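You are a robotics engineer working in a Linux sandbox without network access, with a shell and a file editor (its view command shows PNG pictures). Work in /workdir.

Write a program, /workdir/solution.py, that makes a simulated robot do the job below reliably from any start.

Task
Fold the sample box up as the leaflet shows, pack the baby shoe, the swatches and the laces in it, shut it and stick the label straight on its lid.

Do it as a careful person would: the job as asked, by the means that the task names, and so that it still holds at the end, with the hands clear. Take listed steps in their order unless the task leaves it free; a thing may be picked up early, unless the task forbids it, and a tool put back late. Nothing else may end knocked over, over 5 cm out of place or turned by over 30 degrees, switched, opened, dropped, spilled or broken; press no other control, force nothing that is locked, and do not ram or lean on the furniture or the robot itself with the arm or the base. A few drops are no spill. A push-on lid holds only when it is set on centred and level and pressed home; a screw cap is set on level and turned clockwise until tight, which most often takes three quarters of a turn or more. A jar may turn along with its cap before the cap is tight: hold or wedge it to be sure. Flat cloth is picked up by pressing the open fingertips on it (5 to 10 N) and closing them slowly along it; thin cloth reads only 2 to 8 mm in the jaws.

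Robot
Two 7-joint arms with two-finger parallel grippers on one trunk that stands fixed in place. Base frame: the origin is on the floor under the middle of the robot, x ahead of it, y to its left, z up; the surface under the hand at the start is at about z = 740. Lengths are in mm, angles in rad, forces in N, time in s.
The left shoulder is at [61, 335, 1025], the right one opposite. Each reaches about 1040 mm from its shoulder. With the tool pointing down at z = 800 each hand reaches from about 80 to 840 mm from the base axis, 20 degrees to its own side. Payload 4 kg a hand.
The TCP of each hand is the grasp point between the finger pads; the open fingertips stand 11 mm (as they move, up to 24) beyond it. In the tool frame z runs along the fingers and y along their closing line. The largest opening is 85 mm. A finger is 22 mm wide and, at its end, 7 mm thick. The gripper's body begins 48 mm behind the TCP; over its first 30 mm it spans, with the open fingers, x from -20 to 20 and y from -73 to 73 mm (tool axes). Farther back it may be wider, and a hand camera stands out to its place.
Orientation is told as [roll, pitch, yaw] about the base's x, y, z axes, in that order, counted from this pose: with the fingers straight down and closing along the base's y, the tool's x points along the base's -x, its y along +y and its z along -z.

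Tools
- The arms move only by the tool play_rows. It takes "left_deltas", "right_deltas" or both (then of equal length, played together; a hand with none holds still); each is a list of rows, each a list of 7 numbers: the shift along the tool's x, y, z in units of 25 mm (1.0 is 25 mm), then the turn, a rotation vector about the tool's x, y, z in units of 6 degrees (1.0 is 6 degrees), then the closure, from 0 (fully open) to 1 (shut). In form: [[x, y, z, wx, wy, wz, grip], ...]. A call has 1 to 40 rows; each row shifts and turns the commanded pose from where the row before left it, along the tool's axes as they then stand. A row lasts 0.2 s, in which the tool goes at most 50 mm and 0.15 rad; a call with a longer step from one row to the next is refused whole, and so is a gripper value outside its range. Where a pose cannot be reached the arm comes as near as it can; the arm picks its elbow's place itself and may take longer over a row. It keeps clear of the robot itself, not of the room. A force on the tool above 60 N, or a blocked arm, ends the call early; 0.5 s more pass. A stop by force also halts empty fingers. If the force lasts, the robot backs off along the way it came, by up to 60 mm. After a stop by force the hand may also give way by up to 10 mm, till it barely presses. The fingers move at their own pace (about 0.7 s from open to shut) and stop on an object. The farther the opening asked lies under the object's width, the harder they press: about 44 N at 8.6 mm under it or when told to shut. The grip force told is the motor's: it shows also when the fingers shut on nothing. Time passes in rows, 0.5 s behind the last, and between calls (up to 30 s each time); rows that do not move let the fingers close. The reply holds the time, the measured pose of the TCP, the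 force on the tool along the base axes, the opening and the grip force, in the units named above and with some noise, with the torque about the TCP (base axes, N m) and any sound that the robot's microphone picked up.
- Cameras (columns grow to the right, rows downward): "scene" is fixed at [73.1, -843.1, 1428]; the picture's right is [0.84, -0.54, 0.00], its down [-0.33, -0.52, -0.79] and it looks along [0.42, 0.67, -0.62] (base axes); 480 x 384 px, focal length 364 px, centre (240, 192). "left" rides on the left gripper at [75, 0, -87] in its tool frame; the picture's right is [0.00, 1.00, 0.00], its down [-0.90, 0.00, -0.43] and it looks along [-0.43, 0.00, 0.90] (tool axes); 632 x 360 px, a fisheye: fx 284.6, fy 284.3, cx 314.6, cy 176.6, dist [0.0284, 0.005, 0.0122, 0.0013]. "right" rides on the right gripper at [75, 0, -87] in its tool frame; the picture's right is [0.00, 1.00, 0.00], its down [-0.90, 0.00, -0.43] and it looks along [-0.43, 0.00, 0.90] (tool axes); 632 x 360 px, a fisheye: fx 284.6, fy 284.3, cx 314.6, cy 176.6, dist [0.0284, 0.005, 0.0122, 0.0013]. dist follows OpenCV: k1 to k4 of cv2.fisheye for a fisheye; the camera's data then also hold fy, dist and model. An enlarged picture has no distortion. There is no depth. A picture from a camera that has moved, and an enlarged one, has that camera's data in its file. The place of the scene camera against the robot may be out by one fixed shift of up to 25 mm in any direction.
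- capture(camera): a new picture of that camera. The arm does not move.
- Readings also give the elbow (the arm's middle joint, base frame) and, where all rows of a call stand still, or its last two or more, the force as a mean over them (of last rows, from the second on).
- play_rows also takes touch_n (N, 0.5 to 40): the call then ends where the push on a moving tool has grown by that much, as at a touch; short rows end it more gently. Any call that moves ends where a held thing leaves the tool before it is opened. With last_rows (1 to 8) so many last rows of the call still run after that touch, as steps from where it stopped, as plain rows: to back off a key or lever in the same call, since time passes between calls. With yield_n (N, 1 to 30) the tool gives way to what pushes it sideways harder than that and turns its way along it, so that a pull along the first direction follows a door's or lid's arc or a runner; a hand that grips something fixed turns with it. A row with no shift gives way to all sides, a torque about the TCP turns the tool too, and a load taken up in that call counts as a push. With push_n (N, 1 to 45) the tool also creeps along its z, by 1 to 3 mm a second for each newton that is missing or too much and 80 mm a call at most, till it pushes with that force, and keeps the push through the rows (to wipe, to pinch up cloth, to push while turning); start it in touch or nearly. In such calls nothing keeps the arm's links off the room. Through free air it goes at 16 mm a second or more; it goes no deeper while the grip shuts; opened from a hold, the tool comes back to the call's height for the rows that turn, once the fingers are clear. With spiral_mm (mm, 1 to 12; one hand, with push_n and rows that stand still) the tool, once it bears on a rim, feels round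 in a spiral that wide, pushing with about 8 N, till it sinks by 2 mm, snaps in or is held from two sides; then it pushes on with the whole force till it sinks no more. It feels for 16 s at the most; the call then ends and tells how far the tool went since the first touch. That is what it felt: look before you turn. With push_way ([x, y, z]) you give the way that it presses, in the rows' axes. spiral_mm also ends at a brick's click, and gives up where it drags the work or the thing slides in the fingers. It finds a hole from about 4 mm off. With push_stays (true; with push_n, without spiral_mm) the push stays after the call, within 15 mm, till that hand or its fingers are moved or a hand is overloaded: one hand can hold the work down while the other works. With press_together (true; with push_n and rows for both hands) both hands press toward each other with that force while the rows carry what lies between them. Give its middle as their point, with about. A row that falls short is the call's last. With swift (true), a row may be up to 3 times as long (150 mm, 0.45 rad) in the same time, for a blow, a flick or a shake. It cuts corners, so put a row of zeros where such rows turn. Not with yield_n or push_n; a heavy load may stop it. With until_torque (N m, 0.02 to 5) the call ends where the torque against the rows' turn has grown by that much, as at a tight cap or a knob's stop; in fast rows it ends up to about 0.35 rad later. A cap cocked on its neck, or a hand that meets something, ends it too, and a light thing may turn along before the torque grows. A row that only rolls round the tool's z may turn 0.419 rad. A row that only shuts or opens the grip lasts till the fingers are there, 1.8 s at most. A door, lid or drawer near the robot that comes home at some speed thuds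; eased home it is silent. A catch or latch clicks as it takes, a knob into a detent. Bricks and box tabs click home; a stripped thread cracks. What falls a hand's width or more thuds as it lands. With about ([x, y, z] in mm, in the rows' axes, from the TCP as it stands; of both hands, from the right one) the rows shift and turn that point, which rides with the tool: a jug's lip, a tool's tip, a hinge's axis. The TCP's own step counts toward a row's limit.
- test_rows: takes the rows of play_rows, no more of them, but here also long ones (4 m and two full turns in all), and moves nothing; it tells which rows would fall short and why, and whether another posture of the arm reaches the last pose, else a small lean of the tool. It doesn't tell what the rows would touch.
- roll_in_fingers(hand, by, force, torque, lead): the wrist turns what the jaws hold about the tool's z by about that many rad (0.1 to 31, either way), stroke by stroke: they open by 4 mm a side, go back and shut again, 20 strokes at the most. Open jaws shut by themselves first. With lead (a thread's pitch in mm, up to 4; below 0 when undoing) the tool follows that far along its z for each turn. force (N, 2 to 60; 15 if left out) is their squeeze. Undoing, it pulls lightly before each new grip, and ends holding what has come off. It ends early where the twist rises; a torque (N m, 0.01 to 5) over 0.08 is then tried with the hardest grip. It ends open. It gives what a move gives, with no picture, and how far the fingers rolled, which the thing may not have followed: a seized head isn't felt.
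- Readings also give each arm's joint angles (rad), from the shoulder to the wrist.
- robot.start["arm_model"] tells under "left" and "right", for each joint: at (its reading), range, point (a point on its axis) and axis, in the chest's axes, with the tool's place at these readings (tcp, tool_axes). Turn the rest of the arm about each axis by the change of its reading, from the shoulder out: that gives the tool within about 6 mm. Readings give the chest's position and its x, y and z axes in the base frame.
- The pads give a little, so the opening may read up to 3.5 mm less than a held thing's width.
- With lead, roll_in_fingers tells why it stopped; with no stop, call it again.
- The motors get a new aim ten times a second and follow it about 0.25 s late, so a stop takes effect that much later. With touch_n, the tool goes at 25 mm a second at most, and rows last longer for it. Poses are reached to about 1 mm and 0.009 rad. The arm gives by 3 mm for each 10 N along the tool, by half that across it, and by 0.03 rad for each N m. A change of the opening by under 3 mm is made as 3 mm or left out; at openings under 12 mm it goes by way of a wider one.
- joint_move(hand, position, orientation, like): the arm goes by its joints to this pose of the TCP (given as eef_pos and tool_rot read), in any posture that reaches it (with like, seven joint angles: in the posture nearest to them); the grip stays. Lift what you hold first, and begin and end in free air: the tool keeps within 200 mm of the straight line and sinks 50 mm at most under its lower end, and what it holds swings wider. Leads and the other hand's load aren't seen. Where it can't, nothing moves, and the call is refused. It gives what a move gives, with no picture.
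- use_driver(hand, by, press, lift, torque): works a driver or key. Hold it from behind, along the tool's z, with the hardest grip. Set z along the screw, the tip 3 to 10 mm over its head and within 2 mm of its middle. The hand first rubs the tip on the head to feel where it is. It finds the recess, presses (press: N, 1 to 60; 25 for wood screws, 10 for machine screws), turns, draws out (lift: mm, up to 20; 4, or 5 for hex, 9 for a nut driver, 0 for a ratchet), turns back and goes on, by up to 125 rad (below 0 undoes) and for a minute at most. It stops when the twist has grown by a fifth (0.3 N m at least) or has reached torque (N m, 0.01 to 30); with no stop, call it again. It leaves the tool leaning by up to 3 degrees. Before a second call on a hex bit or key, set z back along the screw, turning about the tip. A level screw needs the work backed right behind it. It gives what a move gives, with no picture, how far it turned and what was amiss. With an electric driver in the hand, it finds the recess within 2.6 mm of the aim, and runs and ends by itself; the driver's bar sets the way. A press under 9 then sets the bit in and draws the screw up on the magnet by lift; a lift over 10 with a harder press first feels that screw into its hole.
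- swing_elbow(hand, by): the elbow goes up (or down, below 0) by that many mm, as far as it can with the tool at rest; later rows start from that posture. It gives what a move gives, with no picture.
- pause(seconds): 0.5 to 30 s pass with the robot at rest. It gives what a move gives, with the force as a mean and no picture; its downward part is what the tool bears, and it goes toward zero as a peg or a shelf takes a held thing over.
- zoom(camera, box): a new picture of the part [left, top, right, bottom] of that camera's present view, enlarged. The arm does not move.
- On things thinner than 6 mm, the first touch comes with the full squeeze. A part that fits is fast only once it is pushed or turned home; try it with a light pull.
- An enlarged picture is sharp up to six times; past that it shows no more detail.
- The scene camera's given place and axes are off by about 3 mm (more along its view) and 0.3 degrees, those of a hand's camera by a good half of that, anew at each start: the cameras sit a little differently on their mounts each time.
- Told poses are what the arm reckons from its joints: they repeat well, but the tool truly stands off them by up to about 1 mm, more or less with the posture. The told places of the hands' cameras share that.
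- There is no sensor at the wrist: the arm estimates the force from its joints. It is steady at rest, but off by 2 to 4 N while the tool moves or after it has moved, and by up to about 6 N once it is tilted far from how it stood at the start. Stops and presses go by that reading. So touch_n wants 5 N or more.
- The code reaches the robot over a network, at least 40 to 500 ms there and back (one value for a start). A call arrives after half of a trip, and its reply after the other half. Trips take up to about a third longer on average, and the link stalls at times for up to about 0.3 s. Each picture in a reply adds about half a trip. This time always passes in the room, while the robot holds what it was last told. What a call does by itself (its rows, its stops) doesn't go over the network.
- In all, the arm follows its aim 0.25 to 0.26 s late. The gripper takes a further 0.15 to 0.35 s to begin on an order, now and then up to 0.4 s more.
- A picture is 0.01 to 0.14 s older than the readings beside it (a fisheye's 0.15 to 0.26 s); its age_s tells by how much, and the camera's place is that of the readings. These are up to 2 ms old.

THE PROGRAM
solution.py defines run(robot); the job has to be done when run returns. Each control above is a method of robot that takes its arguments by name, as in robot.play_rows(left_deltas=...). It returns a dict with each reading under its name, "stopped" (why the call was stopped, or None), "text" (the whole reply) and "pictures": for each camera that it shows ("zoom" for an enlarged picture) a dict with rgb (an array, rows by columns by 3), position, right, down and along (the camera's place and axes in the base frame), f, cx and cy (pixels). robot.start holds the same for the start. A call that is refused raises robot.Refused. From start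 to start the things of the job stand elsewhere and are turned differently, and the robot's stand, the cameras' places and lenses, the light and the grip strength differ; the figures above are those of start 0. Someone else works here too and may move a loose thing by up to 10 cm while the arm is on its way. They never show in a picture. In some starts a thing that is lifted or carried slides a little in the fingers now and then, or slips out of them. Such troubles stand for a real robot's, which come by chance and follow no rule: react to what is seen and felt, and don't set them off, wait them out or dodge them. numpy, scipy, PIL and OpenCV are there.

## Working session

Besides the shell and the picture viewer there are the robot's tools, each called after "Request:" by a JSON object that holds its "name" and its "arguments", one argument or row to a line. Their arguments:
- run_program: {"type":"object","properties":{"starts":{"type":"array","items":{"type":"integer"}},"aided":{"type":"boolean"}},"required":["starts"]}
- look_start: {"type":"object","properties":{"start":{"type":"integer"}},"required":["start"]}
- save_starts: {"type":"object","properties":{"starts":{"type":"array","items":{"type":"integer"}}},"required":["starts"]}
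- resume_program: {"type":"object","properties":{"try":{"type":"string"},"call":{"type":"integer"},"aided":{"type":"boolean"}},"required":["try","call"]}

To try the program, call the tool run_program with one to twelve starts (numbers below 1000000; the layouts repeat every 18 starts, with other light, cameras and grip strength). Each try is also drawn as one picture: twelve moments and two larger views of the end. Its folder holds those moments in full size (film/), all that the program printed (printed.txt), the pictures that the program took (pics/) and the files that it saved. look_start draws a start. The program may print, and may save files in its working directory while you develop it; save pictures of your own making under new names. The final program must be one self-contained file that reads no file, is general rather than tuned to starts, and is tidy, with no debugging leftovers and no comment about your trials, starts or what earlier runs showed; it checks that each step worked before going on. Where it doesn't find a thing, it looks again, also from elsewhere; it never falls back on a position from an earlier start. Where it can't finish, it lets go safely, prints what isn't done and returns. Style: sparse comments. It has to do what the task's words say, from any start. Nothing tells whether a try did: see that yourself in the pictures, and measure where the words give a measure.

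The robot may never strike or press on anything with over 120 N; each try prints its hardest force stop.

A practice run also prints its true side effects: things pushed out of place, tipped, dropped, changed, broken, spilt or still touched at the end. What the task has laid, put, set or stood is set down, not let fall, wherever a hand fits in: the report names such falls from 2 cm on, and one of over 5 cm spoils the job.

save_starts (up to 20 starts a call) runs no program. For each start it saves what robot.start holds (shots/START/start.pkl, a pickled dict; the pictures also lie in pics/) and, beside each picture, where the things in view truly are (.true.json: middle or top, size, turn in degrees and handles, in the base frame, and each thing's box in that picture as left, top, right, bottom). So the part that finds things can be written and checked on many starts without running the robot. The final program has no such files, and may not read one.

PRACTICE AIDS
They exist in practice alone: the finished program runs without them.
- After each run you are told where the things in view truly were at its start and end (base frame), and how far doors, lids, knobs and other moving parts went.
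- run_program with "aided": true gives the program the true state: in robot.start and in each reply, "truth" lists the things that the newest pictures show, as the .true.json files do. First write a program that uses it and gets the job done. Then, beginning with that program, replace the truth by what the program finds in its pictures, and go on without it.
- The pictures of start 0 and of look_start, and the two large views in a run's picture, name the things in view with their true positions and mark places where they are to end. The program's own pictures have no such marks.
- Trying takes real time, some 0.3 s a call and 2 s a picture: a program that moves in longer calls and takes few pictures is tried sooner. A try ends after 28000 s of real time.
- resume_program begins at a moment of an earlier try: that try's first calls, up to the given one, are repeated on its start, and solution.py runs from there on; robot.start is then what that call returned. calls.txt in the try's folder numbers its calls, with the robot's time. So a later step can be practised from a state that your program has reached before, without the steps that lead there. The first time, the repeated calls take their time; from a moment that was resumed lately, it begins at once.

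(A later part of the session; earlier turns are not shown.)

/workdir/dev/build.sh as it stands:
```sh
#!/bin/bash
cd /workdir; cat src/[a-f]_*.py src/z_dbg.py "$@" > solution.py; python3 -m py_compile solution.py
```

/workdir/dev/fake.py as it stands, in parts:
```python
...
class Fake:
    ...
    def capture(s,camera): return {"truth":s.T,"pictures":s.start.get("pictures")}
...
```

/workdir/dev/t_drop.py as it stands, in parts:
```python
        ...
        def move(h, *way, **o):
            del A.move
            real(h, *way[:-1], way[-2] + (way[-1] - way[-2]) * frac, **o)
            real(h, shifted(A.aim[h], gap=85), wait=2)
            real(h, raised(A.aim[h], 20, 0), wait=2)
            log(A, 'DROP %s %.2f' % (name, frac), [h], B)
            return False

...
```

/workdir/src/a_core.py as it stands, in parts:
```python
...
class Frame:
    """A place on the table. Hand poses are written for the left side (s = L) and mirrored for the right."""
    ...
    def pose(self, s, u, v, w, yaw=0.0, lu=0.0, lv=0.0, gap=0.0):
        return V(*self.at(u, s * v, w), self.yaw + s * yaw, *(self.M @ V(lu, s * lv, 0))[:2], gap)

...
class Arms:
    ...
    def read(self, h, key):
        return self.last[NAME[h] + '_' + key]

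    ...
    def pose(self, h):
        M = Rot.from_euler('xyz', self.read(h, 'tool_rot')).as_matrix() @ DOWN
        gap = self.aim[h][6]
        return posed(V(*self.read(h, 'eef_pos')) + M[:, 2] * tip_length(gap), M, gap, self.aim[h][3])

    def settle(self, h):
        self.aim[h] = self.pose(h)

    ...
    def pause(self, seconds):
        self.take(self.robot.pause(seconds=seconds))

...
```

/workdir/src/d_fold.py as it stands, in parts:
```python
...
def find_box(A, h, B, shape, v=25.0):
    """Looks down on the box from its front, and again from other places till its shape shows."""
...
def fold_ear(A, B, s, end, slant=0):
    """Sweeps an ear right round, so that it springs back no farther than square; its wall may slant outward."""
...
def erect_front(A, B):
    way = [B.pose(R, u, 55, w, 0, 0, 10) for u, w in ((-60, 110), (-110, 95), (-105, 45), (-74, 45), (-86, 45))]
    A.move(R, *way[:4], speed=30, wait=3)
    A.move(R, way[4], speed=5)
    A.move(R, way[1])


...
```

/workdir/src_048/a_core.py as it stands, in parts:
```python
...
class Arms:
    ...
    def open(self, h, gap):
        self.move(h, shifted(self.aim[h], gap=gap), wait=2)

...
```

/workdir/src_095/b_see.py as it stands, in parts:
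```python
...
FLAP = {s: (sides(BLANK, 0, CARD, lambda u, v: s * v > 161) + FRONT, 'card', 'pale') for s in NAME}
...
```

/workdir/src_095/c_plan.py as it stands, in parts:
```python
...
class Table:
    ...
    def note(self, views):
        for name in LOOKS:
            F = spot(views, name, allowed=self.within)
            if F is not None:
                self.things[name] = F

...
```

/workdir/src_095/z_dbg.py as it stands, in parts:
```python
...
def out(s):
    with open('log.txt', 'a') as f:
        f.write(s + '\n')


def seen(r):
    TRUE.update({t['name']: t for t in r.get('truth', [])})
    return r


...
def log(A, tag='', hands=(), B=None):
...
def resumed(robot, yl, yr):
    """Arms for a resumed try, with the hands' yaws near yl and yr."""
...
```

View /workdir/tmp/a.png

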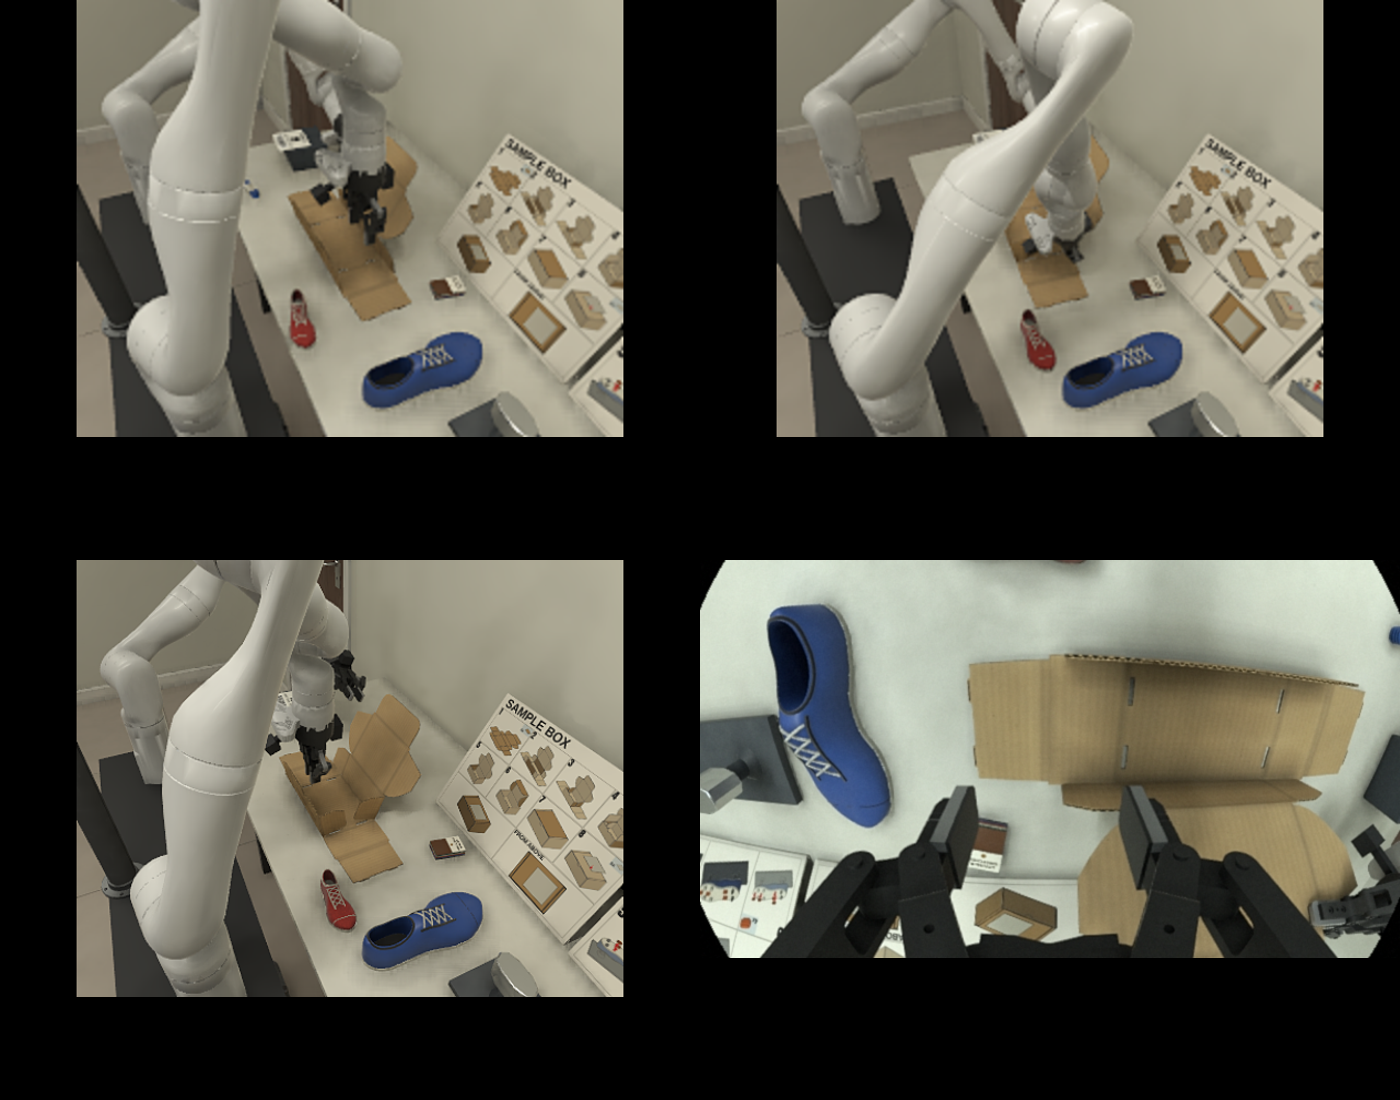

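```bash
cd /workdir && cat src/c_plan.py; cat src/f_label.py | tail -80
```

```text
# ---------------------------------------------------------------- finding things and choosing places
# Zones round the box (u from, u to, |v| up to) that each thing has to stay out of.
LOW, TALL = [(-66, 66, 238), (-15, 15, 268)], [(-115, 115, 240), (-30, 30, 303)]
FOLDING_ROOM = {'swatches': LOW, 'laces': LOW, 'leaflet': LOW, 'boot': TALL, 'label': TALL,
                'baby shoe': [(-66, 66, 238), (-25, 25, 283), (-112, 112, 190)]}
PACKING_ROOM = {**dict.fromkeys(('swatches', 'laces', 'baby shoe'), [(-130, 200, 160), (20, 170, 210)]),
                **dict.fromkeys(('boot', 'label'), [(-90, 160, 190)]), 'leaflet': [(-66, 130, 170)]}
OUTLOOKS = [(500, 310, 1060, 270), (460, 250, 1080, 90), (620, 270, 1060, 130), (380, 300, 1080, 220)]


def outlook(A, i):
    """Views of the table from the i-th pair of high poses."""
    x, y, z, yaw = OUTLOOKS[i]
    A.unwind()
    A.travel({h: V(x, h * y, z, h * yaw, 0, 0, 85) for h in NAME}, 290)
    return A.look(L, R)


class Table:
    """The near edge of the table and the places at which the things were last seen."""

    def __init__(self):
        self.edge, self.things = 0.0, {}

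    def within(self, places):
        return (places[..., 0] > self.edge - 10) & (places[..., 0] < self.edge + 600)

    def note(self, views):
        for name in LOOKS:
            F = spot(views, name, allowed=self.within)
            if F is not None:
                self.things[name] = F

    def seek(self, A, name):
        """Looks for a thing from one place after another."""
        for i in range(len(OUTLOOKS)):
            F = spot(outlook(A, i), name, allowed=self.within)
            if F is not None:
                self.things[name] = F
                return F
        raise Trouble('the %s cannot be found' % name)

    def survey(self, A):
        """Finds the flat blank, sets the cameras right by it and notes what lies round it."""
        views = [View(A.robot.start['pictures'][NAME[h]], h, A.cast[h]) for h in NAME]
        for i in range(len(OUTLOOKS)):
            views += outlook(A, i)
            B = spot_blank(views[-2:])
            if B is None:
                continue
            A.go({L: [B.pose(L, 50, 110, 230, 180, gap=85)], R: [B.pose(R, -20, 150, 230, 90, gap=85)]}, 45, 8.4)
            views += A.look(L, R)
            B = spot_blank(views[-2:])
            if B is None:
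                continue
            alike = [v for v in views if len(edge_marks(v, B, FLAT, 8)[0]) > 110]
            if min(sum(v.hand == h for v in alike) for h in NAME) >= 2:
                break
        if B is None:
            raise Trouble('the flat box cannot be found')
        A.mount = fit_mounts(alike, B) if alike else A.mount
        for v in views:
            v.remount(A.mount[v.hand])
        B = fit_edges(views[-2:], B, FLAT, 5)[0]
        self.edge = table_edge(views, B.o[0] - 40)
        # The back right of the table is left to the leaflet.
        self.things['leaflet'] = Frame(self.edge + 470, -330, 0).tilted(0, 54)
        self.note(views[2:])
        for name in LOOKS:
            if name not in self.things and name != 'boot':
                self.seek(A, name)
        note('survey', len(alike), self.edge, B, *A.mount.values())
        return B

    def best_place(self, room, poses, near=None):
        """The frame for the box that best keeps its zones clear of the things and the hand poses within reach."""
        places = V(*[(x, y, 0) for x in np.arange(max(self.edge + 85, 390), self.edge + 281, 10) for y in range(-150, 151, 10)])
        borders = {name: V(*[F.at(*p, 0) for a, b, _, _ in sides(OUTLINE[name], 0, 0) for p in span(a, b, 12)])
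                   for name, F in self.things.items()}
        cost = (((places[:, :2] - (440, 0)) / (50, 60)) ** 2).sum(1)
        if near is not None:
            cost += np.linalg.norm((places - near.o)[:, :2], axis=1) / 15
        best = (math.inf,)
        for yaw in range(-30, 31, 3):
            clear = np.full(len(places), 30.0)
            for name, points in borders.items():
                u, v, _ = np.moveaxis((points - places[:, None]) @ rz(yaw), -1, 0)
                for a, b, side in room[name]:
                    clear = np.minimum(clear, np.maximum(np.maximum(a - u, u - b), abs(v) - side).min(1))
            arm = np.linalg.norm(V(*[wrist(h, q) for h, q in poses(Frame(0, 0, yaw))])[:, None] + places, axis=-1)
            total = (cost + 0.4 * abs(yaw) + np.interp(clear, (-100, 6, 30), (300, 0, -12))
                     + np.interp(arm.min(0), (100, 262, 285), (400, 10, 0)) + np.interp(arm.max(0), (660, 700, 900), (0, 15, 400)))
            i = total.argmin()
            best = min(best, (total[i], *places[i, :2], yaw))
        note('place', *best)
        return Frame(*best[1:])

    def folding_place(self):
        def poses(B):
            return [(L, lid_grip(B, 88, 0, -50)), (R, front_grip(B, 76))] + [
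                (s, q) for s in NAME for q in (astride(B, s, 205, 72, 42, 40), straddle(B, s, 80, 138, 45, 48), ear_pose(B, s, -1, 0))]

        return self.best_place(FOLDING_ROOM, poses)

    def packing_place(self, near):
        psi = label_angle(self.things['label'])

        def poses(B):
            return [(L, laying(label_place(B), psi, *p)) for p in LAYING] + [
                (h, q) for h in NAME for q in (top_grip(B, h, -24, 75), lane(B, h, 0, 60), wing_grip(B, h, 0, 100, 0, 44))] + [
                (L, backed(wing_grip(B, L, 66, -20, 7, 12), 70)), (R, side_view(B))]

        return self.best_place(PACKING_ROOM, poses, near)
    log(A, 'pinch %d' % psi, [L], G)
    slack = A.force(L)[2]
    A.move(L, *map(peeled, (4, 8, 12, 16)), speed=1.5, wait=2)
    log(A, 'peeled', [L], G)
    if slack - A.force(L)[2] > 4:
        A.move(L, *map(peeled, (20, 25, 30)), speed=1.5, wait=2)
    A.move(L, P(40), P(110), speed=10)
    log(A, 'up', [L], G)
    return psi


def lay_label(A, B, psi):
    """Lays the label's far part on the lid and steers it to its place; False where the hand holds none."""
    # While its corner is held up, the label shows a little beyond the place where it will lie.
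    S, T = label_place(B).moved(3.6, 0), label_place(B).moved(1.5, 0, 3.1)
    for p, speed in zip(LAYING, (30, 20, 6, 6, 6)):
        A.move(L, laying(T, psi, *p), speed=speed)
    for _ in range(4):
        view, = A.look(R)
        F = spot_shape(view, S, LAID, 45, 0.25)
        log(A, 'laid', [L], S)
        if F is None or S.near(F, 4, 1.4):
            break
        T = Frame(*(S.o + rz(S.yaw - F.yaw) @ (T.o - F.o))[:2], T.yaw + S.yaw - F.yaw)
        A.move(L, *(laying(T, psi, *p) for p in LAYING[1:]), speed=8)
    return share(view, 'card', S, [(u, v, LID) for u in range(-30, 31, 5) for v in range(-35, 21, 5)]) < 0.7


def stick_label(A, table, B):
    for _ in range(3):
        A.unwind()
        A.travel({R: watch_pose(B)}, 160)
        psi = fetch_label(A, table, B)
        if lay_label(A, B, psi):
            break
        A.move(L, at_least(A.aim[L], 180))
        A.let_go(L)
    else:
        raise Trouble('the label does not come off its feeder')
    S = label_place(B)
    q = S.pose(R, 22, 22, LID + 2.5, 90, 0, 15)
    A.move(R, raised(q, 30), raised(q, 10))
    A.press(R, q, 15)
    A.move(L, raised(A.aim[L], 3, 10), wait=2)
    A.move(L, backed(A.aim[L], 20), speed=3)
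    A.move(L, backed(A.aim[L], 60), at_least(backed(A.aim[L], 80), 190), aside(L, 240, 18))
    A.move(R, raised(q, 30))
    B, view = find_box(A, R, B, SHUT)
    S = spot_shape(view, S, ON_LID, 30) or S
    dabs = [S.pose(R, u, -v, LID, 90, gap=40) for v in (-38, -13, 13, 38) for u in (14, 0, -14)]
    A.move(R, raised(dabs[0], 30))
    A.move(R, *(p for q in dabs for p in (raised(q, 5), *[pushing(R, q, (0, 0, -12))] * 2, raised(q, 5))), speed=10)
    B, view = find_box(A, R, B, SHUT)
    F = spot_shape(view, label_place(B), ON_LID, 30)
    note('label', F, B)
    if F is None or not label_place(B).near(F, 15, 5):
        raise Trouble('the label is not straight in its place')


# ---------------------------------------------------------------- the job
def run(robot):
    A, table = Arms(robot), Table()
    left = ['folding the box', *('packing the ' + name for name in PICKS), 'shutting the box', 'labelling it']
    try:
        B = fold_box(A, table)
        left.pop(0)
        for name in PICKS:
            B = pack(A, table, B, name)
            left.pop(0)
        B = shut_box(A, B)
        left.pop(0)
        stick_label(A, table, B)
        left.pop(0)
        A.move(R, aside(R, 90, 60))
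    except Exception as why:
        print('Stopped: %s. Not done: %s.' % (why, ', '.join(left) or 'nothing'))
        try:
            A.let_go(L, R)
        except (Trouble, robot.Refused) as why:
            print('The hands could not be drawn back: %s.' % why)
```

```bash
cd /workdir && cat > dev/t_585.py <<'E'


def run(robot):
    A = resumed(robot, 270, 0)
    A.aim[L][6] = 0
    A.aim[R][6] = 0
    A.settle(R)
    B = Frame(418, 32, 0)
    A.pause(0.5)
    log(A, 'start', [R, L], B)
    out(str([(t['name'], t['centre'], t.get('now')) for t in A.last.get('truth', [])]))
    out(str(np.degrees(A.read(R, 'joint angles')).round()) + str(A.read(R, 'elbow')) + str(A.read(L, 'elbow')))
    way = [B.pose(R, u, 55, w, 0, 0, 10) for u, w in ((-60, 110), (-110, 95), (-105, 45), (-90, 45), (-82, 45), (-74, 45), (-86, 45))]
    for q in way:
        try:
            A.move(R, q, speed=30, wait=2)
        except Bump as e:
            out('BUMP %s' % e)
            log(A, 'bump', [R, L], B)
            break
        log(A, 'way', [R, L], B)
        out(str(np.degrees(A.read(R, 'joint angles')).round()) + str(A.read(R, 'elbow')) + str(A.read(L, 'elbow')))
        seen(robot.capture(camera='right'))
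        seen(robot.capture(camera='scene'))
E
dev/build.sh dev/t_585.py
```

```text
(no output)
```

Request:
{"name": "resume_program", "arguments": {
  "try": "100_start585",
  "call": 53,
  "aided": true
}}

```text
start 585: the program crashed; ended at 141 s after 3 calls; force stops 0; side effects: sample box lid is still touched; sample box left dust is still touched; picture: runs/101_start585/film.png
truly, at the start (base frame, mm): sample box middle [373.0, 96.0, 741.0], turned -96.0 degrees; baby shoe middle [266.0, -158.0, 762.0], turned 166.0 degrees; sample box inside top [377.0, 95.0, 743.0], turned -96.0 degrees; swatches middle [583.0, -207.0, 748.0], turned -103.0 degrees; laces middle [297.0, 326.0, 749.0], turned 101.0 degrees; label middle [454.0, 423.0, 815.0], turned -95.0 degrees; label feeder middle [491.0, 420.0, 777.0], turned -95.0 degrees; sample box right back ear middle [458.0, -32.0, 741.0], turned to 0.0 degrees (shut 90.0, open 0.0); sample box right inner wall middle [353.0, -105.0, 741.0], turned to 0.0 degrees (shut 90.0, open 0.0); sample box right wall top middle [357.0, -68.0, 741.0], turned to 0.0 degrees (shut 90.0, open 0.0); sample box right outer wall middle [361.0, -31.0, 741.0], turned to 0.0 degrees (shut 90.0, open 0.0); sample box right lid wing middle [557.0, -31.0, 741.0], turned to 0.0 degrees (shut 90.0, open 0.0); sample box left inner wall middle [393.0, 296.0, 741.0], turned to 0.0 degrees (shut 90.0, open 0.0); sample box left wall top middle [390.0, 260.0, 741.0], turned to 0.0 degrees (shut 90.0, open 0.0); sample box left outer wall middle [386.0, 223.0, 741.0], turned to 0.0 degrees (shut 90.0, open 0.0); sample box back wall middle [471.0, 86.0, 741.0], turned to 0.0 degrees (shut 90.0, open 0.0)
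truly, at the end (base frame, mm): sample box middle [417.0, 39.0, 742.0], turned -92.0 degrees; baby shoe middle [310.0, -234.0, 762.0], turned 175.0 degrees; sample box inside top [421.0, 38.0, 743.0], turned -92.0 degrees; swatches middle [583.0, -207.0, 748.0], turned -103.0 degrees; laces middle [297.0, 326.0, 749.0], turned 101.0 degrees; label middle [454.0, 423.0, 815.0], turned -95.0 degrees; sample box left lid wing middle [533.0, 141.0, 864.0], turned to 2.0 degrees (shut 90.0, open 0.0); sample box lid middle [529.0, 34.0, 863.0], turned to -5.1 degrees (shut 90.0, open 0.0); sample box tuck flap middle [566.0, 32.0, 948.0], turned to 0.0 degrees (shut 90.0, open 0.0); sample box right wall top middle [410.0, -126.0, 742.0], turned to 0.2 degrees (shut 90.0, open 0.0); sample box right lid wing middle [528.0, -73.0, 862.0], turned to -9.4 degrees (shut 90.0, open 0.0); sample box right back ear middle [461.0, -53.0, 782.0], turned to 89.7 degrees (shut 90.0, open 0.0); sample box right inner wall middle [409.0, -163.0, 743.0], turned to 0.2 degrees (shut 90.0, open 0.0); sample box right outer wall middle [412.0, -89.0, 742.0], turned to 0.5 degrees (shut 90.0, open 0.0); sample box right front ear middle [371.0, -48.0, 780.0], turned to 93.5 degrees (shut 90.0, open 0.0); sample box left back ear middle [497.0, 154.0, 772.0], turned to -0.7 degrees (shut 90.0, open 0.0)
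truly, parts that move: sample box right back ear turns from 90 (shut) to 0 (open) degrees: 0 at the start, -0.7 to 159.6 on the way, 89.7 at the end; sample box right inner wall turns from 90 (shut) to 0 (open) degrees: 0 at the start, 0 to 0.2 on the way, 0.2 at the end; sample box right wall top turns from 90 (shut) to 0 (open) degrees: 0 at the start, 0 to 0.2 on the way, 0.2 at the end; sample box right outer wall turns from 90 (shut) to 0 (open) degrees: 0 at the start, -1.6 to 3 on the way, 0.5 at the end; sample box right lid wing turns from 90 (shut) to 0 (open) degrees: 0 at the start, -9.4 to 0 on the way, -9.4 at the end; sample box left inner wall turns from 90 (shut) to 0 (open) degrees: 0 at the start, 0 to 0 on the way, 0 at the end; sample box left wall top turns from 90 (shut) to 0 (open) degrees: 0 at the start, 0 to 0 on the way, 0 at the end; sample box left outer wall turns from 90 (shut) to 0 (open) degrees: 0 at the start, 0 to 0 on the way, 0 at the end
Traceback (most recent call last):
  File "solution.py", line 1622, in run
    out(str([(t['name'], t['centre'], t.get('now')) for t in A.last.get('truth', [])]))
                         ~^^^^^^^^^^
KeyError: 'centre'
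```

```bash
cd /workdir && cat runs/101_start585/log.txt; sed -i "s/out(str(\[(t\['name'\], t\['centre'\], t.get('now')) for t in A.last.get('truth', \[\])\]))//" dev/t_585.py; dev/build.sh dev/t_585.py; cat runs/100_start585/pics/065_right.json; sed -n 1,400p src/b_see.py | grep -n "def spot_shape" -A32
```

```text
start t141 r[18.9 -162.5 89.6] d[1 -0 0] f[-2 0 0] e157 j-25,40,-50|12,29,153 l[129.6 59.2 161.4] d[0 0 0] f[-2 4 10] e29 j-13,61,-6|-70,85,-51 w3.5 box-1,7,-2/0 Lid-5 RFe94 RBe90 LW2 RW-9
{"position": [334.5, -134.1, 1019.6], "right": [0.0008, 1.0, 0.0052], "down": [0.9008, -0.003, 0.4342], "along": [0.4342, 0.0044, -0.9008], "f": 284.6, "cx": 314.6, "cy": 176.6, "fy": 284.3, "dist": [0.0284, 0.005, 0.0122, 0.0013], "model": "fisheye", "age_s": 0.215}249:def spot_shape(view, F, shape, radius=110, least=0.4):
250-    """The frame near F at which a view shows the edges of a shape, or None."""
251-    eye, look = F.local(view.at)[:2], []
252-    edges = [e for e in shape[0] if np.linalg.norm(e[1] - e[0]) > 15]
253-    whole = sum(np.linalg.norm(b - a) for a, b, _, _ in edges)
254-    for a, b, low, high in edges:
255-        out = unit(b - a)[::-1] * (1, -1)
256-        w, share = low if (eye - a) @ out > 0 else high, np.linalg.norm(b - a) / whole
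257-        look += [(shape[1], w, V(a, b, b + k * 9 * out, a + k * 9 * out), 0, -k * share) for k in (-1, 1)]
258-    turns = max(6, radius // 18)
259-    score, F = search([view], look, F, radius, range(-3 * turns, 3 * turns + 1, 3), 3)
260-    F, unsure = fit_edges([view], F, shape, 7)
261-    note('spot', 'shape %.1f' % unsure, score, F)
262-    return F if score > least and unsure < 4 else None
263-
264-
265-def share(view, colour, F, points):
266-    """How much of a colour a view shows at these points of a frame."""
267-    return float(view.sample(view.mask[colour], view.pixel(F.o + np.array(points, float) @ F.M.T)[None]).mean())
```

Request:
{"name": "resume_program", "arguments": {
  "try": "100_start585",
  "call": 53,
  "aided": true
}}

```text
start 585: the program ran to its end; ended at 161 s after 24 calls; force stops 0; side effects: sample box lid is still touched; sample box left dust is still touched; picture: runs/102_start585/film.png
truly, at the start (base frame, mm): sample box middle [373.0, 96.0, 741.0], turned -96.0 degrees; baby shoe middle [266.0, -158.0, 762.0], turned 166.0 degrees; sample box inside top [377.0, 95.0, 743.0], turned -96.0 degrees; swatches middle [583.0, -207.0, 748.0], turned -103.0 degrees; laces middle [297.0, 326.0, 749.0], turned 101.0 degrees; label middle [454.0, 423.0, 815.0], turned -95.0 degrees; label feeder middle [491.0, 420.0, 777.0], turned -95.0 degrees; sample box right back ear middle [458.0, -32.0, 741.0], turned to 0.0 degrees (shut 90.0, open 0.0); sample box right inner wall middle [353.0, -105.0, 741.0], turned to 0.0 degrees (shut 90.0, open 0.0); sample box right wall top middle [357.0, -68.0, 741.0], turned to 0.0 degrees (shut 90.0, open 0.0); sample box right outer wall middle [361.0, -31.0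, 741.0], turned to 0.0 degrees (shut 90.0, open 0.0); sample box right lid wing middle [557.0, -31.0, 741.0], turned to 0.0 degrees (shut 90.0, open 0.0); sample box left inner wall middle [393.0, 296.0, 741.0], turned to 0.0 degrees (shut 90.0, open 0.0); sample box left wall top middle [390.0, 260.0, 741.0], turned to 0.0 degrees (shut 90.0, open 0.0); sample box left outer wall middle [386.0, 223.0, 741.0], turned to 0.0 degrees (shut 90.0, open 0.0); sample box back wall middle [471.0, 86.0, 741.0], turned to 0.0 degrees (shut 90.0, open 0.0)
truly, at the end (base frame, mm): sample box middle [417.0, 37.0, 742.0], turned -91.0 degrees; baby shoe middle [310.0, -234.0, 762.0], turned 175.0 degrees; sample box inside top [421.0, 37.0, 743.0], turned -91.0 degrees; swatches middle [583.0, -207.0, 748.0], turned -103.0 degrees; laces middle [297.0, 326.0, 749.0], turned 101.0 degrees; label middle [454.0, 423.0, 815.0], turned -95.0 degrees; sample box left lid wing middle [533.0, 142.0, 863.0], turned to 1.8 degrees (shut 90.0, open 0.0); sample box right front ear middle [376.0, -50.0, 777.0], turned to 93.5 degrees (shut 90.0, open 0.0); sample box front wall middle [349.0, 39.0, 775.0], turned to 83.5 degrees (shut 90.0, open 0.0); sample box lid middle [531.0, 34.0, 862.0], turned to -1.5 degrees (shut 90.0, open 0.0); sample box tuck flap middle [567.0, 33.0, 947.0], turned to 0.0 degrees (shut 90.0, open 0.0); sample box right outer wall middle [414.0, -91.0, 742.0], turned to 0.5 degrees (shut 90.0, open 0.0); sample box right back ear middle [464.0, -54.0, 783.0], turned to 89.7 degrees (shut 90.0, open 0.0); sample box right wall top middle [413.0, -128.0, 742.0], turned to 0.2 degrees (shut 90.0, open 0.0); sample box left back ear middle [496.0, 154.0, 772.0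], turned to -0.7 degrees (shut 90.0, open 0.0); sample box back wall middle [494.0, 35.0, 773.0], turned to 68.4 degrees (shut 90.0, open 0.0)
truly, parts that move: sample box right back ear turns from 90 (shut) to 0 (open) degrees: 0 at the start, 0 to 89.7 on the way, 89.7 at the end; sample box right inner wall turns from 90 (shut) to 0 (open) degrees: 0 at the start, 0 to 0.2 on the way, 0.2 at the end; sample box right wall top turns from 90 (shut) to 0 (open) degrees: 0 at the start, 0 to 0.2 on the way, 0.2 at the end; sample box right outer wall turns from 90 (shut) to 0 (open) degrees: 0 at the start, 0 to 0.5 on the way, 0.5 at the end; sample box right lid wing turns from 90 (shut) to 0 (open) degrees: 0 at the start, -9.4 to 0 on the way, -9.4 at the end; sample box left inner wall turns from 90 (shut) to 0 (open) degrees: 0 at the start, 0 to 0 on the way, 0 at the end; sample box left wall top turns from 90 (shut) to 0 (open) degrees: 0 at the start, 0 to 0 on the way, 0 at the end; sample box left outer wall turns from 90 (shut) to 0 (open) degrees: 0 at the start, 0 to 0 on the way, 0 at the end
```

```bash
cd /workdir && cat runs/102_start585/log.txt; ls runs/102_start585/pics; python3 - <<'E'
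from PIL import Image
import glob
fs=sorted(glob.glob('/workdir/runs/102_start585/pics/*_right.png'))[1:]
W=Image.new('RGB',(632*3,360*2))
for k,f in enumerate(fs[1:7]):
    W.paste(Image.open(f).convert('RGB'),((k%3)*632,(k//3)*360))
W.resize((1500,570)).save('/workdir/tmp/a.png')
E
```

```text
start t141 r[18.9 -162.5 89.6] d[1 -0 0] f[-2 0 0] e157 j-25,40,-50|12,29,153 l[129.6 59.2 161.4] d[0 0 0] f[-2 4 10] e29 j-13,61,-6|-70,85,-51 w3.5 box-1,7,-2/0 Lid-5 RFe94 RBe90 LW2 RW-9
[-26.  40. -51. 116.  12.  29. 153.][298.9, -453.0, 1349.0][419.0, 423.0, 1223.0]
way t143 r[-61.4 -54.9 110.0] d[1 -0 0] f[0 -0 -1] e96 j13,29,-36|16,37,122 l[129.6 59.3 161.3] d[0 -0 0] f[-2 4 10] e30 j-13,61,-6|-70,85,-51 w3.5 box-1,6,-2/0 F78 B70
[ 13.  30. -37. 112.  17.  38. 122.][260.2, -289.1, 1393.0][418.9, 424.0, 1223.0]
way t146 r[-110.5 -55.7 94.8] d[1 1 0] f[0 -0 -0] e88 j18,26,-34|16,31,117 l[129.7 59.4 161.2] d[-0 -0 0] f[-2 4 10] e30 j-13,61,-6|-70,85,-51 w3.5 box-1,6,-2/0
[ 19.  27. -35. 119.  16.  31. 117.][240.0, -275.1, 1400.9][418.9, 424.0, 1223.0]
way t149 r[-106.1 -55.6 44.9] d[1 1 0] f[1 0 -1] e87 j23,33,-28|22,22,113 l[129.7 59.4 161.1] d[-0 -0 0] f[-2 4 10] e30 j-13,61,-6|-70,85,-51 w3.5 box-1,6,-2/0 Lid-3
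[ 24.  33. -28. 122.  22.  22. 114.][271.2, -245.0, 1379.1][418.9, 424.0, 1223.0]
way t152 r[-91.0 -55.7 45.2] d[1 1 -0] f[-1 0 -0] e90 j21,34,-29|22,23,115 l[129.7 59.4 161.0] d[-0 -0 0] f[-2 4 10] e30 j-13,61,-6|-70,85,-51 w3.5 box-1,6,-2/0 F81
[ 22.  34. -29. 120.  22.  24. 115.][280.0, -249.9, 1374.9][418.9, 424.0, 1223.0]
way t154 r[-82.8 -55.4 44.8] d[1 0 0] f[-1 0 1] e91 j20,34,-29|22,24,115 l[129.7 59.5 160.9] d[-0 -0 0] f[-2 4 9] e30 j-13,61,-6|-70,85,-51 w3.5 box-1,6,-2/0 F88
[ 21.  35. -29. 119.  22.  25. 116.][283.9, -251.9, 1371.8][418.9, 424.0, 1223.0]
way t157 r[-77.3 -56.1 45.0] d[3 1 -0] f[-5 -0 1] e93 j19,35,-29|22,25,116 l[130.1 59.9 160.6] d[-1 -1 1] f[-1 5 10] e30 j-13,61,-6|-70,85,-51 w3.3 box-1,5,-1/0 F92
[ 20.  35. -30. 118.  22.  26. 117.][289.0, -254.0, 1370.1][418.9, 424.0, 1223.0]
way t160 r[-87.0 -55.5 45.1] d[1 0 -0] f[0 0 1] e90 j21,34,-29|22,24,115 l[130.2 59.9 160.6] d[-1 -1 1] f[-2 5 10] e30 j-13,61,-6|-70,85,-51 w3.3 box-1,5,-1/0 F84
[ 21.  34. -29. 119.  23.  24. 115.][281.8, -251.0, 1373.0][418.9, 424.0, 1223.0]
074_left.json
074_left.png
075_right.json
075_right.png
078_right.json
078_right.png
080_scene.json
080_scene.png
082_right.json
082_right.png
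083_scene.json
083_scene.png
085_right.json
085_right.png
086_scene.json
086_scene.png
088_right.json
088_right.png
089_scene.json
089_scene.png
091_right.json
091_right.png
092_scene.json
092_scene.png
094_right.json
094_right.png
095_scene.json
095_scene.png
097_right.json
097_right.png
098_scene.json
098_scene.png
```

View /workdir/tmp/a.png

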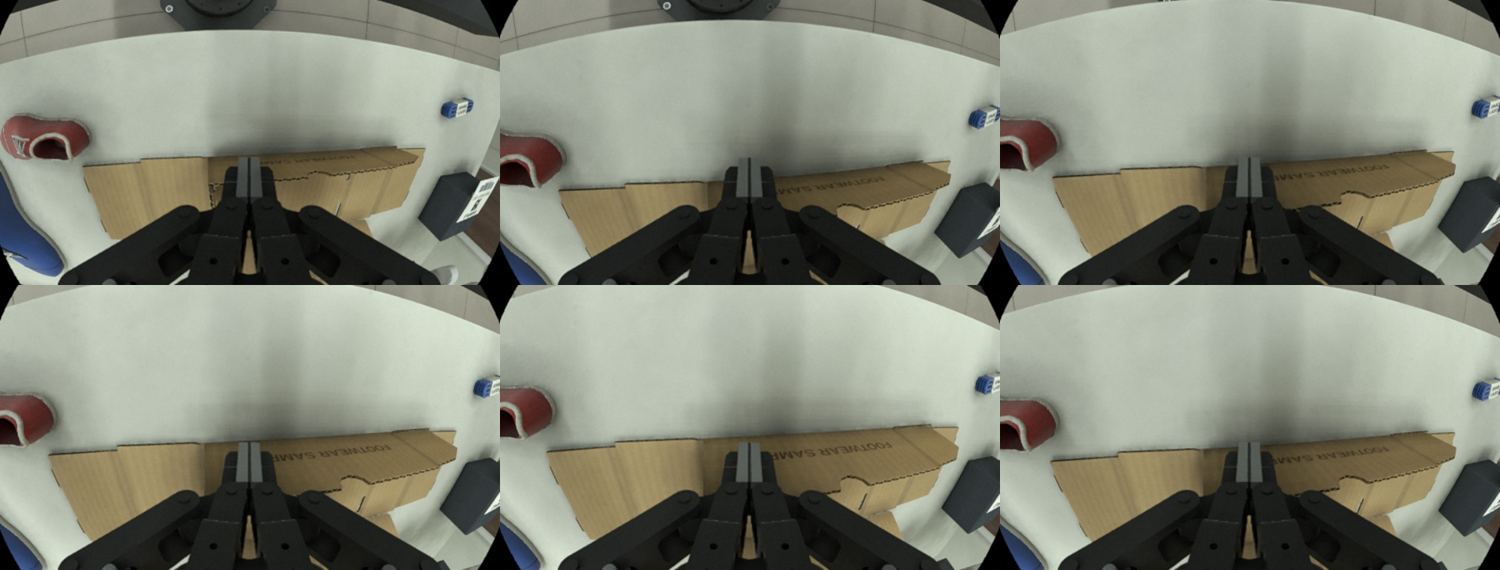

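```bash
cd /workdir && cat > dev/t_585.py <<'E'


def run(robot):
    A = resumed(robot, 270, 90)
    A.aim[L][6] = 0
    A.settle(L)
    D = Frame(440, 30, 0)
    A.pause(0.5)
    log(A, 'start', [R, L], D)
    s = R
    B, _ = find_box(A, s, D, FLAP[s], 165)
    note('B', B)
    log(A, 'bearing', [-s], B)
    for end in (-1, 1):
        fold_ear(A, B, s, end)
        log(A, 'after ear', [R, L], B)
    try:
        erect_front(A, B)
    except Bump as e:
        out('BUMP %s' % e)
    log(A, 'after front', [R, L], B)
    seen(robot.capture(camera='right'))
    A.pause(0.5)
    log(A, 'end', [R, L], B)
E
dev/build.sh dev/t_585.py
```

```text
(no output)
```

Request:
{"name": "resume_program", "arguments": {
  "try": "100_start585",
  "call": 46,
  "aided": true
}}

```text
start 585: the program ran to its end; ended at 152 s after 14 calls; force stops 1, the hardest at 69 N; side effects: sample box front is still touched; sample box lid is still touched; sample box left dust is still touched; picture: runs/103_start585/film.png
truly, at the start (base frame, mm): sample box middle [373.0, 96.0, 741.0], turned -96.0 degrees; baby shoe middle [266.0, -158.0, 762.0], turned 166.0 degrees; sample box inside top [377.0, 95.0, 743.0], turned -96.0 degrees; swatches middle [583.0, -207.0, 748.0], turned -103.0 degrees; laces middle [297.0, 326.0, 749.0], turned 101.0 degrees; label middle [454.0, 423.0, 815.0], turned -95.0 degrees; label feeder middle [491.0, 420.0, 777.0], turned -95.0 degrees; sample box right back ear middle [458.0, -32.0, 741.0], turned to 0.0 degrees (shut 90.0, open 0.0); sample box right inner wall middle [353.0, -105.0, 741.0], turned to 0.0 degrees (shut 90.0, open 0.0); sample box right wall top middle [357.0, -68.0, 741.0], turned to 0.0 degrees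 (shut 90.0, open 0.0); sample box right outer wall middle [361.0, -31.0, 741.0], turned to 0.0 degrees (shut 90.0, open 0.0); sample box right lid wing middle [557.0, -31.0, 741.0], turned to 0.0 degrees (shut 90.0, open 0.0); sample box left inner wall middle [393.0, 296.0, 741.0], turned to 0.0 degrees (shut 90.0, open 0.0); sample box left wall top middle [390.0, 260.0, 741.0], turned to 0.0 degrees (shut 90.0, open 0.0); sample box left outer wall middle [386.0, 223.0, 741.0], turned to 0.0 degrees (shut 90.0, open 0.0); sample box back wall middle [471.0, 86.0, 741.0], turned to 0.0 degrees (shut 90.0, open 0.0)
truly, at the end (base frame, mm): sample box middle [420.0, 38.0, 742.0], turned -91.0 degrees; baby shoe middle [310.0, -234.0, 762.0], turned 175.0 degrees; sample box inside top [424.0, 38.0, 744.0], turned -91.0 degrees; swatches middle [583.0, -207.0, 748.0], turned -103.0 degrees; laces middle [297.0, 326.0, 749.0], turned 101.0 degrees; label middle [454.0, 423.0, 815.0], turned -95.0 degrees; sample box left lid wing middle [535.0, 143.0, 865.0], turned to 1.1 degrees (shut 90.0, open 0.0); sample box right front ear middle [380.0, -50.0, 777.0], turned to 94.1 degrees (shut 90.0, open 0.0); sample box front wall middle [352.0, 39.0, 775.0], turned to 83.7 degrees (shut 90.0, open 0.0); sample box lid middle [533.0, 36.0, 864.0], turned to -2.2 degrees (shut 90.0, open 0.0); sample box tuck flap middle [570.0, 35.0, 949.0], turned to -0.0 degrees (shut 90.0, open 0.0); sample box right outer wall middle [418.0, -90.0, 742.0], turned to 0.4 degrees (shut 90.0, open 0.0); sample box right back ear middle [468.0, -53.0, 783.0], turned to 89.8 degrees (shut 90.0, open 0.0); sample box left back ear middle [498.0, 155.0, 774.0], turned to -0.7 degrees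 (shut 90.0, open 0.0); sample box right wall top middle [418.0, -127.0, 742.0], turned to 0.3 degrees (shut 90.0, open 0.0); sample box back wall middle [496.0, 37.0, 775.0], turned to 68.6 degrees (shut 90.0, open 0.0)
truly, parts that move: sample box right back ear turns from 90 (shut) to 0 (open) degrees: 0 at the start, -0.7 to 159.5 on the way, 89.8 at the end; sample box right inner wall turns from 90 (shut) to 0 (open) degrees: 0 at the start, 0 to 0.2 on the way, 0.2 at the end; sample box right wall top turns from 90 (shut) to 0 (open) degrees: 0 at the start, 0 to 0.3 on the way, 0.3 at the end; sample box right outer wall turns from 90 (shut) to 0 (open) degrees: 0 at the start, -1.6 to 2.3 on the way, 0.4 at the end; sample box right lid wing turns from 90 (shut) to 0 (open) degrees: 0 at the start, -9 to 0 on the way, -9 at the end; sample box left inner wall turns from 90 (shut) to 0 (open) degrees: 0 at the start, 0 to 0 on the way, 0 at the end; sample box left wall top turns from 90 (shut) to 0 (open) degrees: 0 at the start, 0 to 0 on the way, 0 at the end; sample box left outer wall turns from 90 (shut) to 0 (open) degrees: 0 at the start, 0 to 0 on the way, 0 at the end
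```

```bash
cd /workdir && cat runs/103_start585/log.txt; grep -h -A12 "^bearing" runs/096_start*/log.txt | grep -v "^ " | cut -c1-230 | head -60
```

```text
start t119 r[-64.0 -49.4 105.1] d[0 -0 0] f[1 -1 -1] e-27 j52,29,12|-8,47,53 w29.9 l[108.2 61.9 163.0] d[0 0 0] f[-1 6 16] e29 j-13,61,-6|-70,85,-52 w6.4 box-2,-1,0/0 F83 B100 Lid-41
   spot shape 0.6 0.82 (438.2,29.5,-0.8) T(438,29,0)
box t128 box-0,-0,1/0
   B (438.2,29.5,-0.8) 
bearing t128 l[108.6 63.8 162.5] d[1 0 1] f[-2 5 14] e28 j-13,61,-6|-70,85,-52 w6.4 box-0,-0,1/0
ear t136 r[-46.7 -46.6 13.8] d[0 0 0] f[-0 0 0] e-200 j60,56,57|-80,73,-139 box-0,-0,1/0 F77 RFe170
after ear t138 r[-0.6 -160.3 90.3] d[1 0 -0] f[-0 -0 -1] e-204 j52,45,68|-72,73,-127 l[108.5 63.7 162.4] d[1 0 1] f[-2 6 13] e28 j-13,61,-6|-70,85,-52 w6.4 box-0,-0,1/0 RFe95
ear t144 r[40.3 -62.2 14.3] d[6 16 -0] f[-18 -26 10] e-209 j65,55,59|-101,57,-123 box-4,38,-7/2 B93 Lid-32 RBe160 RO2 LW4 RW-9
after ear t146 r[-0.8 -160.0 89.9] d[1 -0 0] f[-2 0 -2] e-199 j52,44,66|-71,72,-128 l[108.2 63.0 160.3] d[1 1 3] f[-2 5 10] e29 j-13,61,-6|-70,85,-51 w3.5 box-23,8,-1/0 Lid-2 RBe90
 !! t149 stopped in row 12 (right hand): the force on the tool passed its limit at 69 N (the readings are from after the stop); the commanded pose is now the measured one
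BUMP stopped in row 12 (right hand): the force on the tool passed its limit at 69 N (the readings are from after the stop); the commanded pose is now the measured one
after front t150 r[-88.7 -53.5 69.3] d[-0 -1 0] f[0 -1 3] e-220 j85,48,72|-67,63,-159 l[110.3 65.3 162.1] d[-1 -1 1] f[-4 2 1] e30 j-13,61,-6|-70,85,-52 w3.3 box-18,8,-0/0 F84 B69 LW1
end t152 r[-88.7 -53.5 69.3] d[-0 -1 0] f[0 -0 3] e-220 j85,48,72|-67,63,-159 l[110.3 65.2 162.5] d[-1 -1 1] f[-4 2 2] e30 j-13,61,-6|-70,85,-52 w3.3 box-18,8,-0/1
bearing t107 l[106.8 63.1 171.0] d[-0 0 -11] f[-2 2 16] e41 j-15,62,-9|-68,83,-56 w3.3 box-2,1,0/0
ear t113 r[-47.6 -46.6 13.4] d[1 0 1] f[2 -1 -0] e155 j-4,53,-42|12,29,145 box-3,1,0/0 F78 RFe168
ear t122 r[43.9 -45.6 11.9] d[3 -1 2] f[-4 -2 0] e90 j8,46,-24|15,1,142 box-3,1,0/0 RFe93 RBe172 RW-5
held t131 l[74.0 62.6 178.7] d[-0 -1 -11] f[0 2 20] e54 j-18,58,-12|-69,79,-35 w3.3 box-2,1,0/0 F84 B92 Lid-10 RBe96
box t134 box-2,1,0/0
behind 0.00 1.00 t134 box-2,1,0/0
push -2.4 t139 r[-2.2 -238.2 0.2] d[1 7 -1] f[1 -12 4] e85 j0,42,-23|30,33,134 l[74.0 62.9 178.7] d[-0 -0 -11] f[0 3 20] e54 j-18,58,-12|-69,79,-35 w3.3 box-2,1,0/0
peeled t142 r[-2.3 -173.3 62.9] d[1 0 -1] f[-0 -4 4] e90 j5,38,-29|25,45,132 box-3,2,-1/0 RT10 RI80
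hem t146 r[-0.2 -184.9 41.6] d[0 -2 -0] f[2 1 -1] e173 j-28,49,-48|20,26,154 w2.6 box-3,2,-1/0 RO2 RT5 RI56
let go t151 r[-1.0 -158.4 142.3] d[1 0 -0] f[0 -1 0] e109 j-6,32,-41|18,51,139 w39.9 box-3,-1,0/0 RO35 RT0 RI36
astride t156 r[27.4 -93.9 84.5] d[1 0 -1] f[-0 -3 0] e241 j-35,64,-63|30,13,147 w62.0 box-3,-1,0/0 RO80 RT5 RI53
level t160 r[27.5 -82.3 51.8] d[0 -0 -2] f[2 -2 1] e39 j23,35,-11|28,11,119 w34.3 box-3,-1,-1/0 RFe90 RO87 RT9 RI122
--
bearing t210 r[-9.9 -91.9 47.2] d[-1 -1 -10] f[-2 -3 18] e41 j26,39,-11|11,43,135 w9.6 box-2,-2,-1/0
ear t216 l[-47.1 47.8 13.1] d[0 -2 1] f[1 -2 1] e171 j-14,54,-45|17,30,147 box-2,-2,0/0 LFe172
ear t224 l[45.9 47.5 13.1] d[1 -1 1] f[-2 -0 0] e112 j-4,46,-29|28,0,138 box-2,-2,-1/0 LFe95 LBe172
box t229 box-2,-2,-1/0
behind 0.00 0.82 t229 box-2,-2,-1/0
push -3.5 t233 l[-0.3 237.1 0.1] d[-1 -6 -1] f[2 10 2] e129 j-15,45,-36|45,37,129 r[-10.3 -92.8 46.6] d[-2 -0 -9] f[-1 -4 16] e41 j26,39,-11|11,43,135 w9.6 box-2,-3,-1/0
peeled t236 l[-0.6 173.4 62.7] d[-1 -1 -2] f[-0 1 6] e134 j-11,40,-42|37,47,128 box-2,-6,0/0 LBe95 LT8 LI80
hem t240 l[0.3 185.1 41.9] d[-0 2 -1] f[-2 -3 -2] e198 j-39,53,-55|28,33,155 w2.6 box-2,-3,-1/0 LT6 LI56
let go t245 l[0.4 157.3 142.9] d[-0 1 -1] f[-2 1 -4] e136 j-21,34,-51|24,52,141 w39.9 box-2,-3,-1/0 LI36
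astride t250 l[28.1 93.1 84.5] d[-0 1 -1] f[0 0 -1] e259 j-45,70,-69|37,23,147 w62.0 box-2,-2,-1/0 LO79 LI54
level t253 l[28.4 80.5 52.7] d[-0 2 -3] f[-0 -3 2] e62 j9,34,-19|42,10,114 w34.0 box-2,-2,-1/0 LFe93 LBe92 LO86 LT10 LI120
down t254 l[28.3 83.8 45.5] d[-0 4 -7] f[-4 -1 9] e5 j33,33,0|45,15,104 w18.5 box-2,-2,-1/0 LFe90 LBe90 LO90 LT24 LI135
--
bearing t97 l[106.7 65.2 171.3] d[-0 0 -11] f[2 5 20] e24 j-21,60,-4|-68,87,-52 w3.6 box-0,2,1/0
ear t104 r[-45.8 -46.3 13.0] d[-1 0 1] f[2 1 -0] e147 j4,55,-40|10,33,146 box-0,2,1/0 F78 RFe169
ear t111 r[45.2 -46.4 13.1] d[1 0 1] f[-1 -1 0] e95 j13,48,-25|15,6,141 box-1,2,1/0 RFe93 RBe172
held t123 l[74.9 64.2 179.6] d[-1 -2 -11] f[2 9 27] e35 j-24,56,-6|-69,82,-31 w3.1 box-1,2,1/0 F84 Lid-10 RBe96
box t126 box-0,3,-0/0
behind 0.00 0.90 t126 box-0,3,-0/0
push -3.3 t130 r[-0.8 -237.3 0.1] d[-0 6 -1] f[2 -9 3] e83 j8,45,-22|27,37,136 l[75.3 64.4 179.7] d[-1 -1 -11] f[2 10 26] e35 j-23,56,-7|-69,82,-31 w3.1 box-0,2,-0/0
peeled t134 r[-1.3 -173.5 62.6] d[-0 1 -2] f[0 -1 4] e86 j13,41,-27|23,48,134 box-0,3,-0/0 RT8 RI82
hem t137 r[-0.2 -185.7 41.1] d[0 -1 0] f[0 4 -0] e168 j-18,51,-47|19,30,154 w2.7 box-0,2,-0/0 RT5 RI57
let go t143 r[-0.2 -157.5 142.0] d[0 -0 -0] f[1 2 -2] e107 j2,36,-39|19,54,139 w39.9 box-1,-0,-0/0 RO34 RT0 RI37
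astride t147 r[28.0 -93.5 84.3] d[0 -0 -1] f[1 1 1] e233 j-26,66,-63|30,16,146 w61.9 box-1,-0,-0/0 RO80 RT5 RI55
level t151 r[28.4 -82.1 51.3] d[-0 -0 -1] f[0 2 3] e58 j25,39,-17|32,17,116 w33.6 box-1,-0,-0/0 RO89 RT10 RI122
--
bearing t199 r[-12.2 -92.1 46.9] d[-2 -2 -9] f[0 0 14] e68 j26,45,-20|19,48,130 w9.7 box-3,-1,-0/0
ear t206 l[-45.6 46.1 14.3] d[-1 0 -0] f[-0 -2 2] e178 j-23,53,-47|19,27,146 box-3,-1,-0/0 LFe169
ear t214 l[47.2 45.6 14.2] d[-1 1 -0] f[-1 -1 1] e106 j-11,44,-28|29,-3,138 box-1,-3,-1/0 LFe93 LBe172
box t218 box-2,-1,-0/0
behind 0.00 0.91 t218 box-2,-1,-0/0
push -2.8 t222 l[-0.1 237.8 0.2] d[-1 -6 -1] f[-1 9 2] e138 j-25,44,-38|50,35,126 r[-12.2 -91.7 46.3] d[-3 -1 -9] f[1 -3 16] e68 j26,45,-20|19,48,130 w9.7 box-3,-2,-0/0
peeled t226 l[-1.0 173.6 66.6] d[-0 -1 -5] f[-0 1 12] e143 j-22,39,-46|40,46,126 box-4,-5,-0/0 LBe95 LT3 LI83
hem t230 l[-0.6 185.8 41.6] d[1 1 -0] f[2 -2 2] e208 j-50,53,-58|32,33,153 w3.1 box-3,-1,-0/0 LI57
let go t236 l[-0.2 157.3 142.1] d[0 1 -0] f[1 -3 -1] e150 j-33,33,-57|26,51,140 w39.9 box-3,-1,-0/0 LI36
astride t240 l[27.4 92.9 84.7] d[1 1 -1] f[1 1 1] e263 j-55,69,-70|37,22,149 w61.9 box-3,0,-0/0 LO80 LI54
level t243 l[27.2 81.5 51.6] d[1 1 -1] f[-1 -1 4] e51 j4,31,-16|39,5,118 w33.6 box-3,0,-0/0 LBe93 LO86 LT9 LI122
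down t245 l[28.0 85.8 45.3] d[0 2 -6] f[-2 -2 13] e-18 j33,31,8|42,8,107 w17.2 box-3,0,-0/0 LFe90 LBe90 LO90 LT28 LI133
--
bearing t104 l[109.1 64.8 170.4] d[-1 -0 -11] f[-2 1 7] e38 j1,62,-8|-81,75,-56 w3.2 box-0,1,0/0
ear t112 r[-48.4 -46.1 13.9] d[2 -0 0] f[1 1 1] e199 j-30,57,-53|27,37,147 box-1,2,0/0 F78 RFe169
ear t120 r[44.4 -45.5 13.1] d[2 -1 1] f[-4 1 1] e146 j-23,48,-39|42,6,136 box-2,2,0/0 RFe94 RBe172
held t131 l[74.6 62.8 177.8] d[-1 -1 -11] f[1 2 8] e44 j0,58,-9|-86,72,-34 w3.2 box-1,0,-1/0 F84 B92 Lid-10 RBe96
box t134 box0,2,-0/0
behind 0.00 0.92 t134 box0,2,-0/0
push -3.2 t139 r[-0.6 -237.4 0.1] d[0 6 -2] f[-0 -10 4] e153 j-32,47,-42|52,40,134 l[75.3 65.1 177.8] d[-1 -1 -11] f[-0 2 8] e44 j0,58,-9|-86,72,-34 w3.2 box0,2,-0/0
peeled t143 r[-2.0 -173.2 62.9] d[1 1 -2] f[-0 -2 5] e154 j-28,41,-49|43,48,133 box0,4,-0/0 RT10 RI79
```

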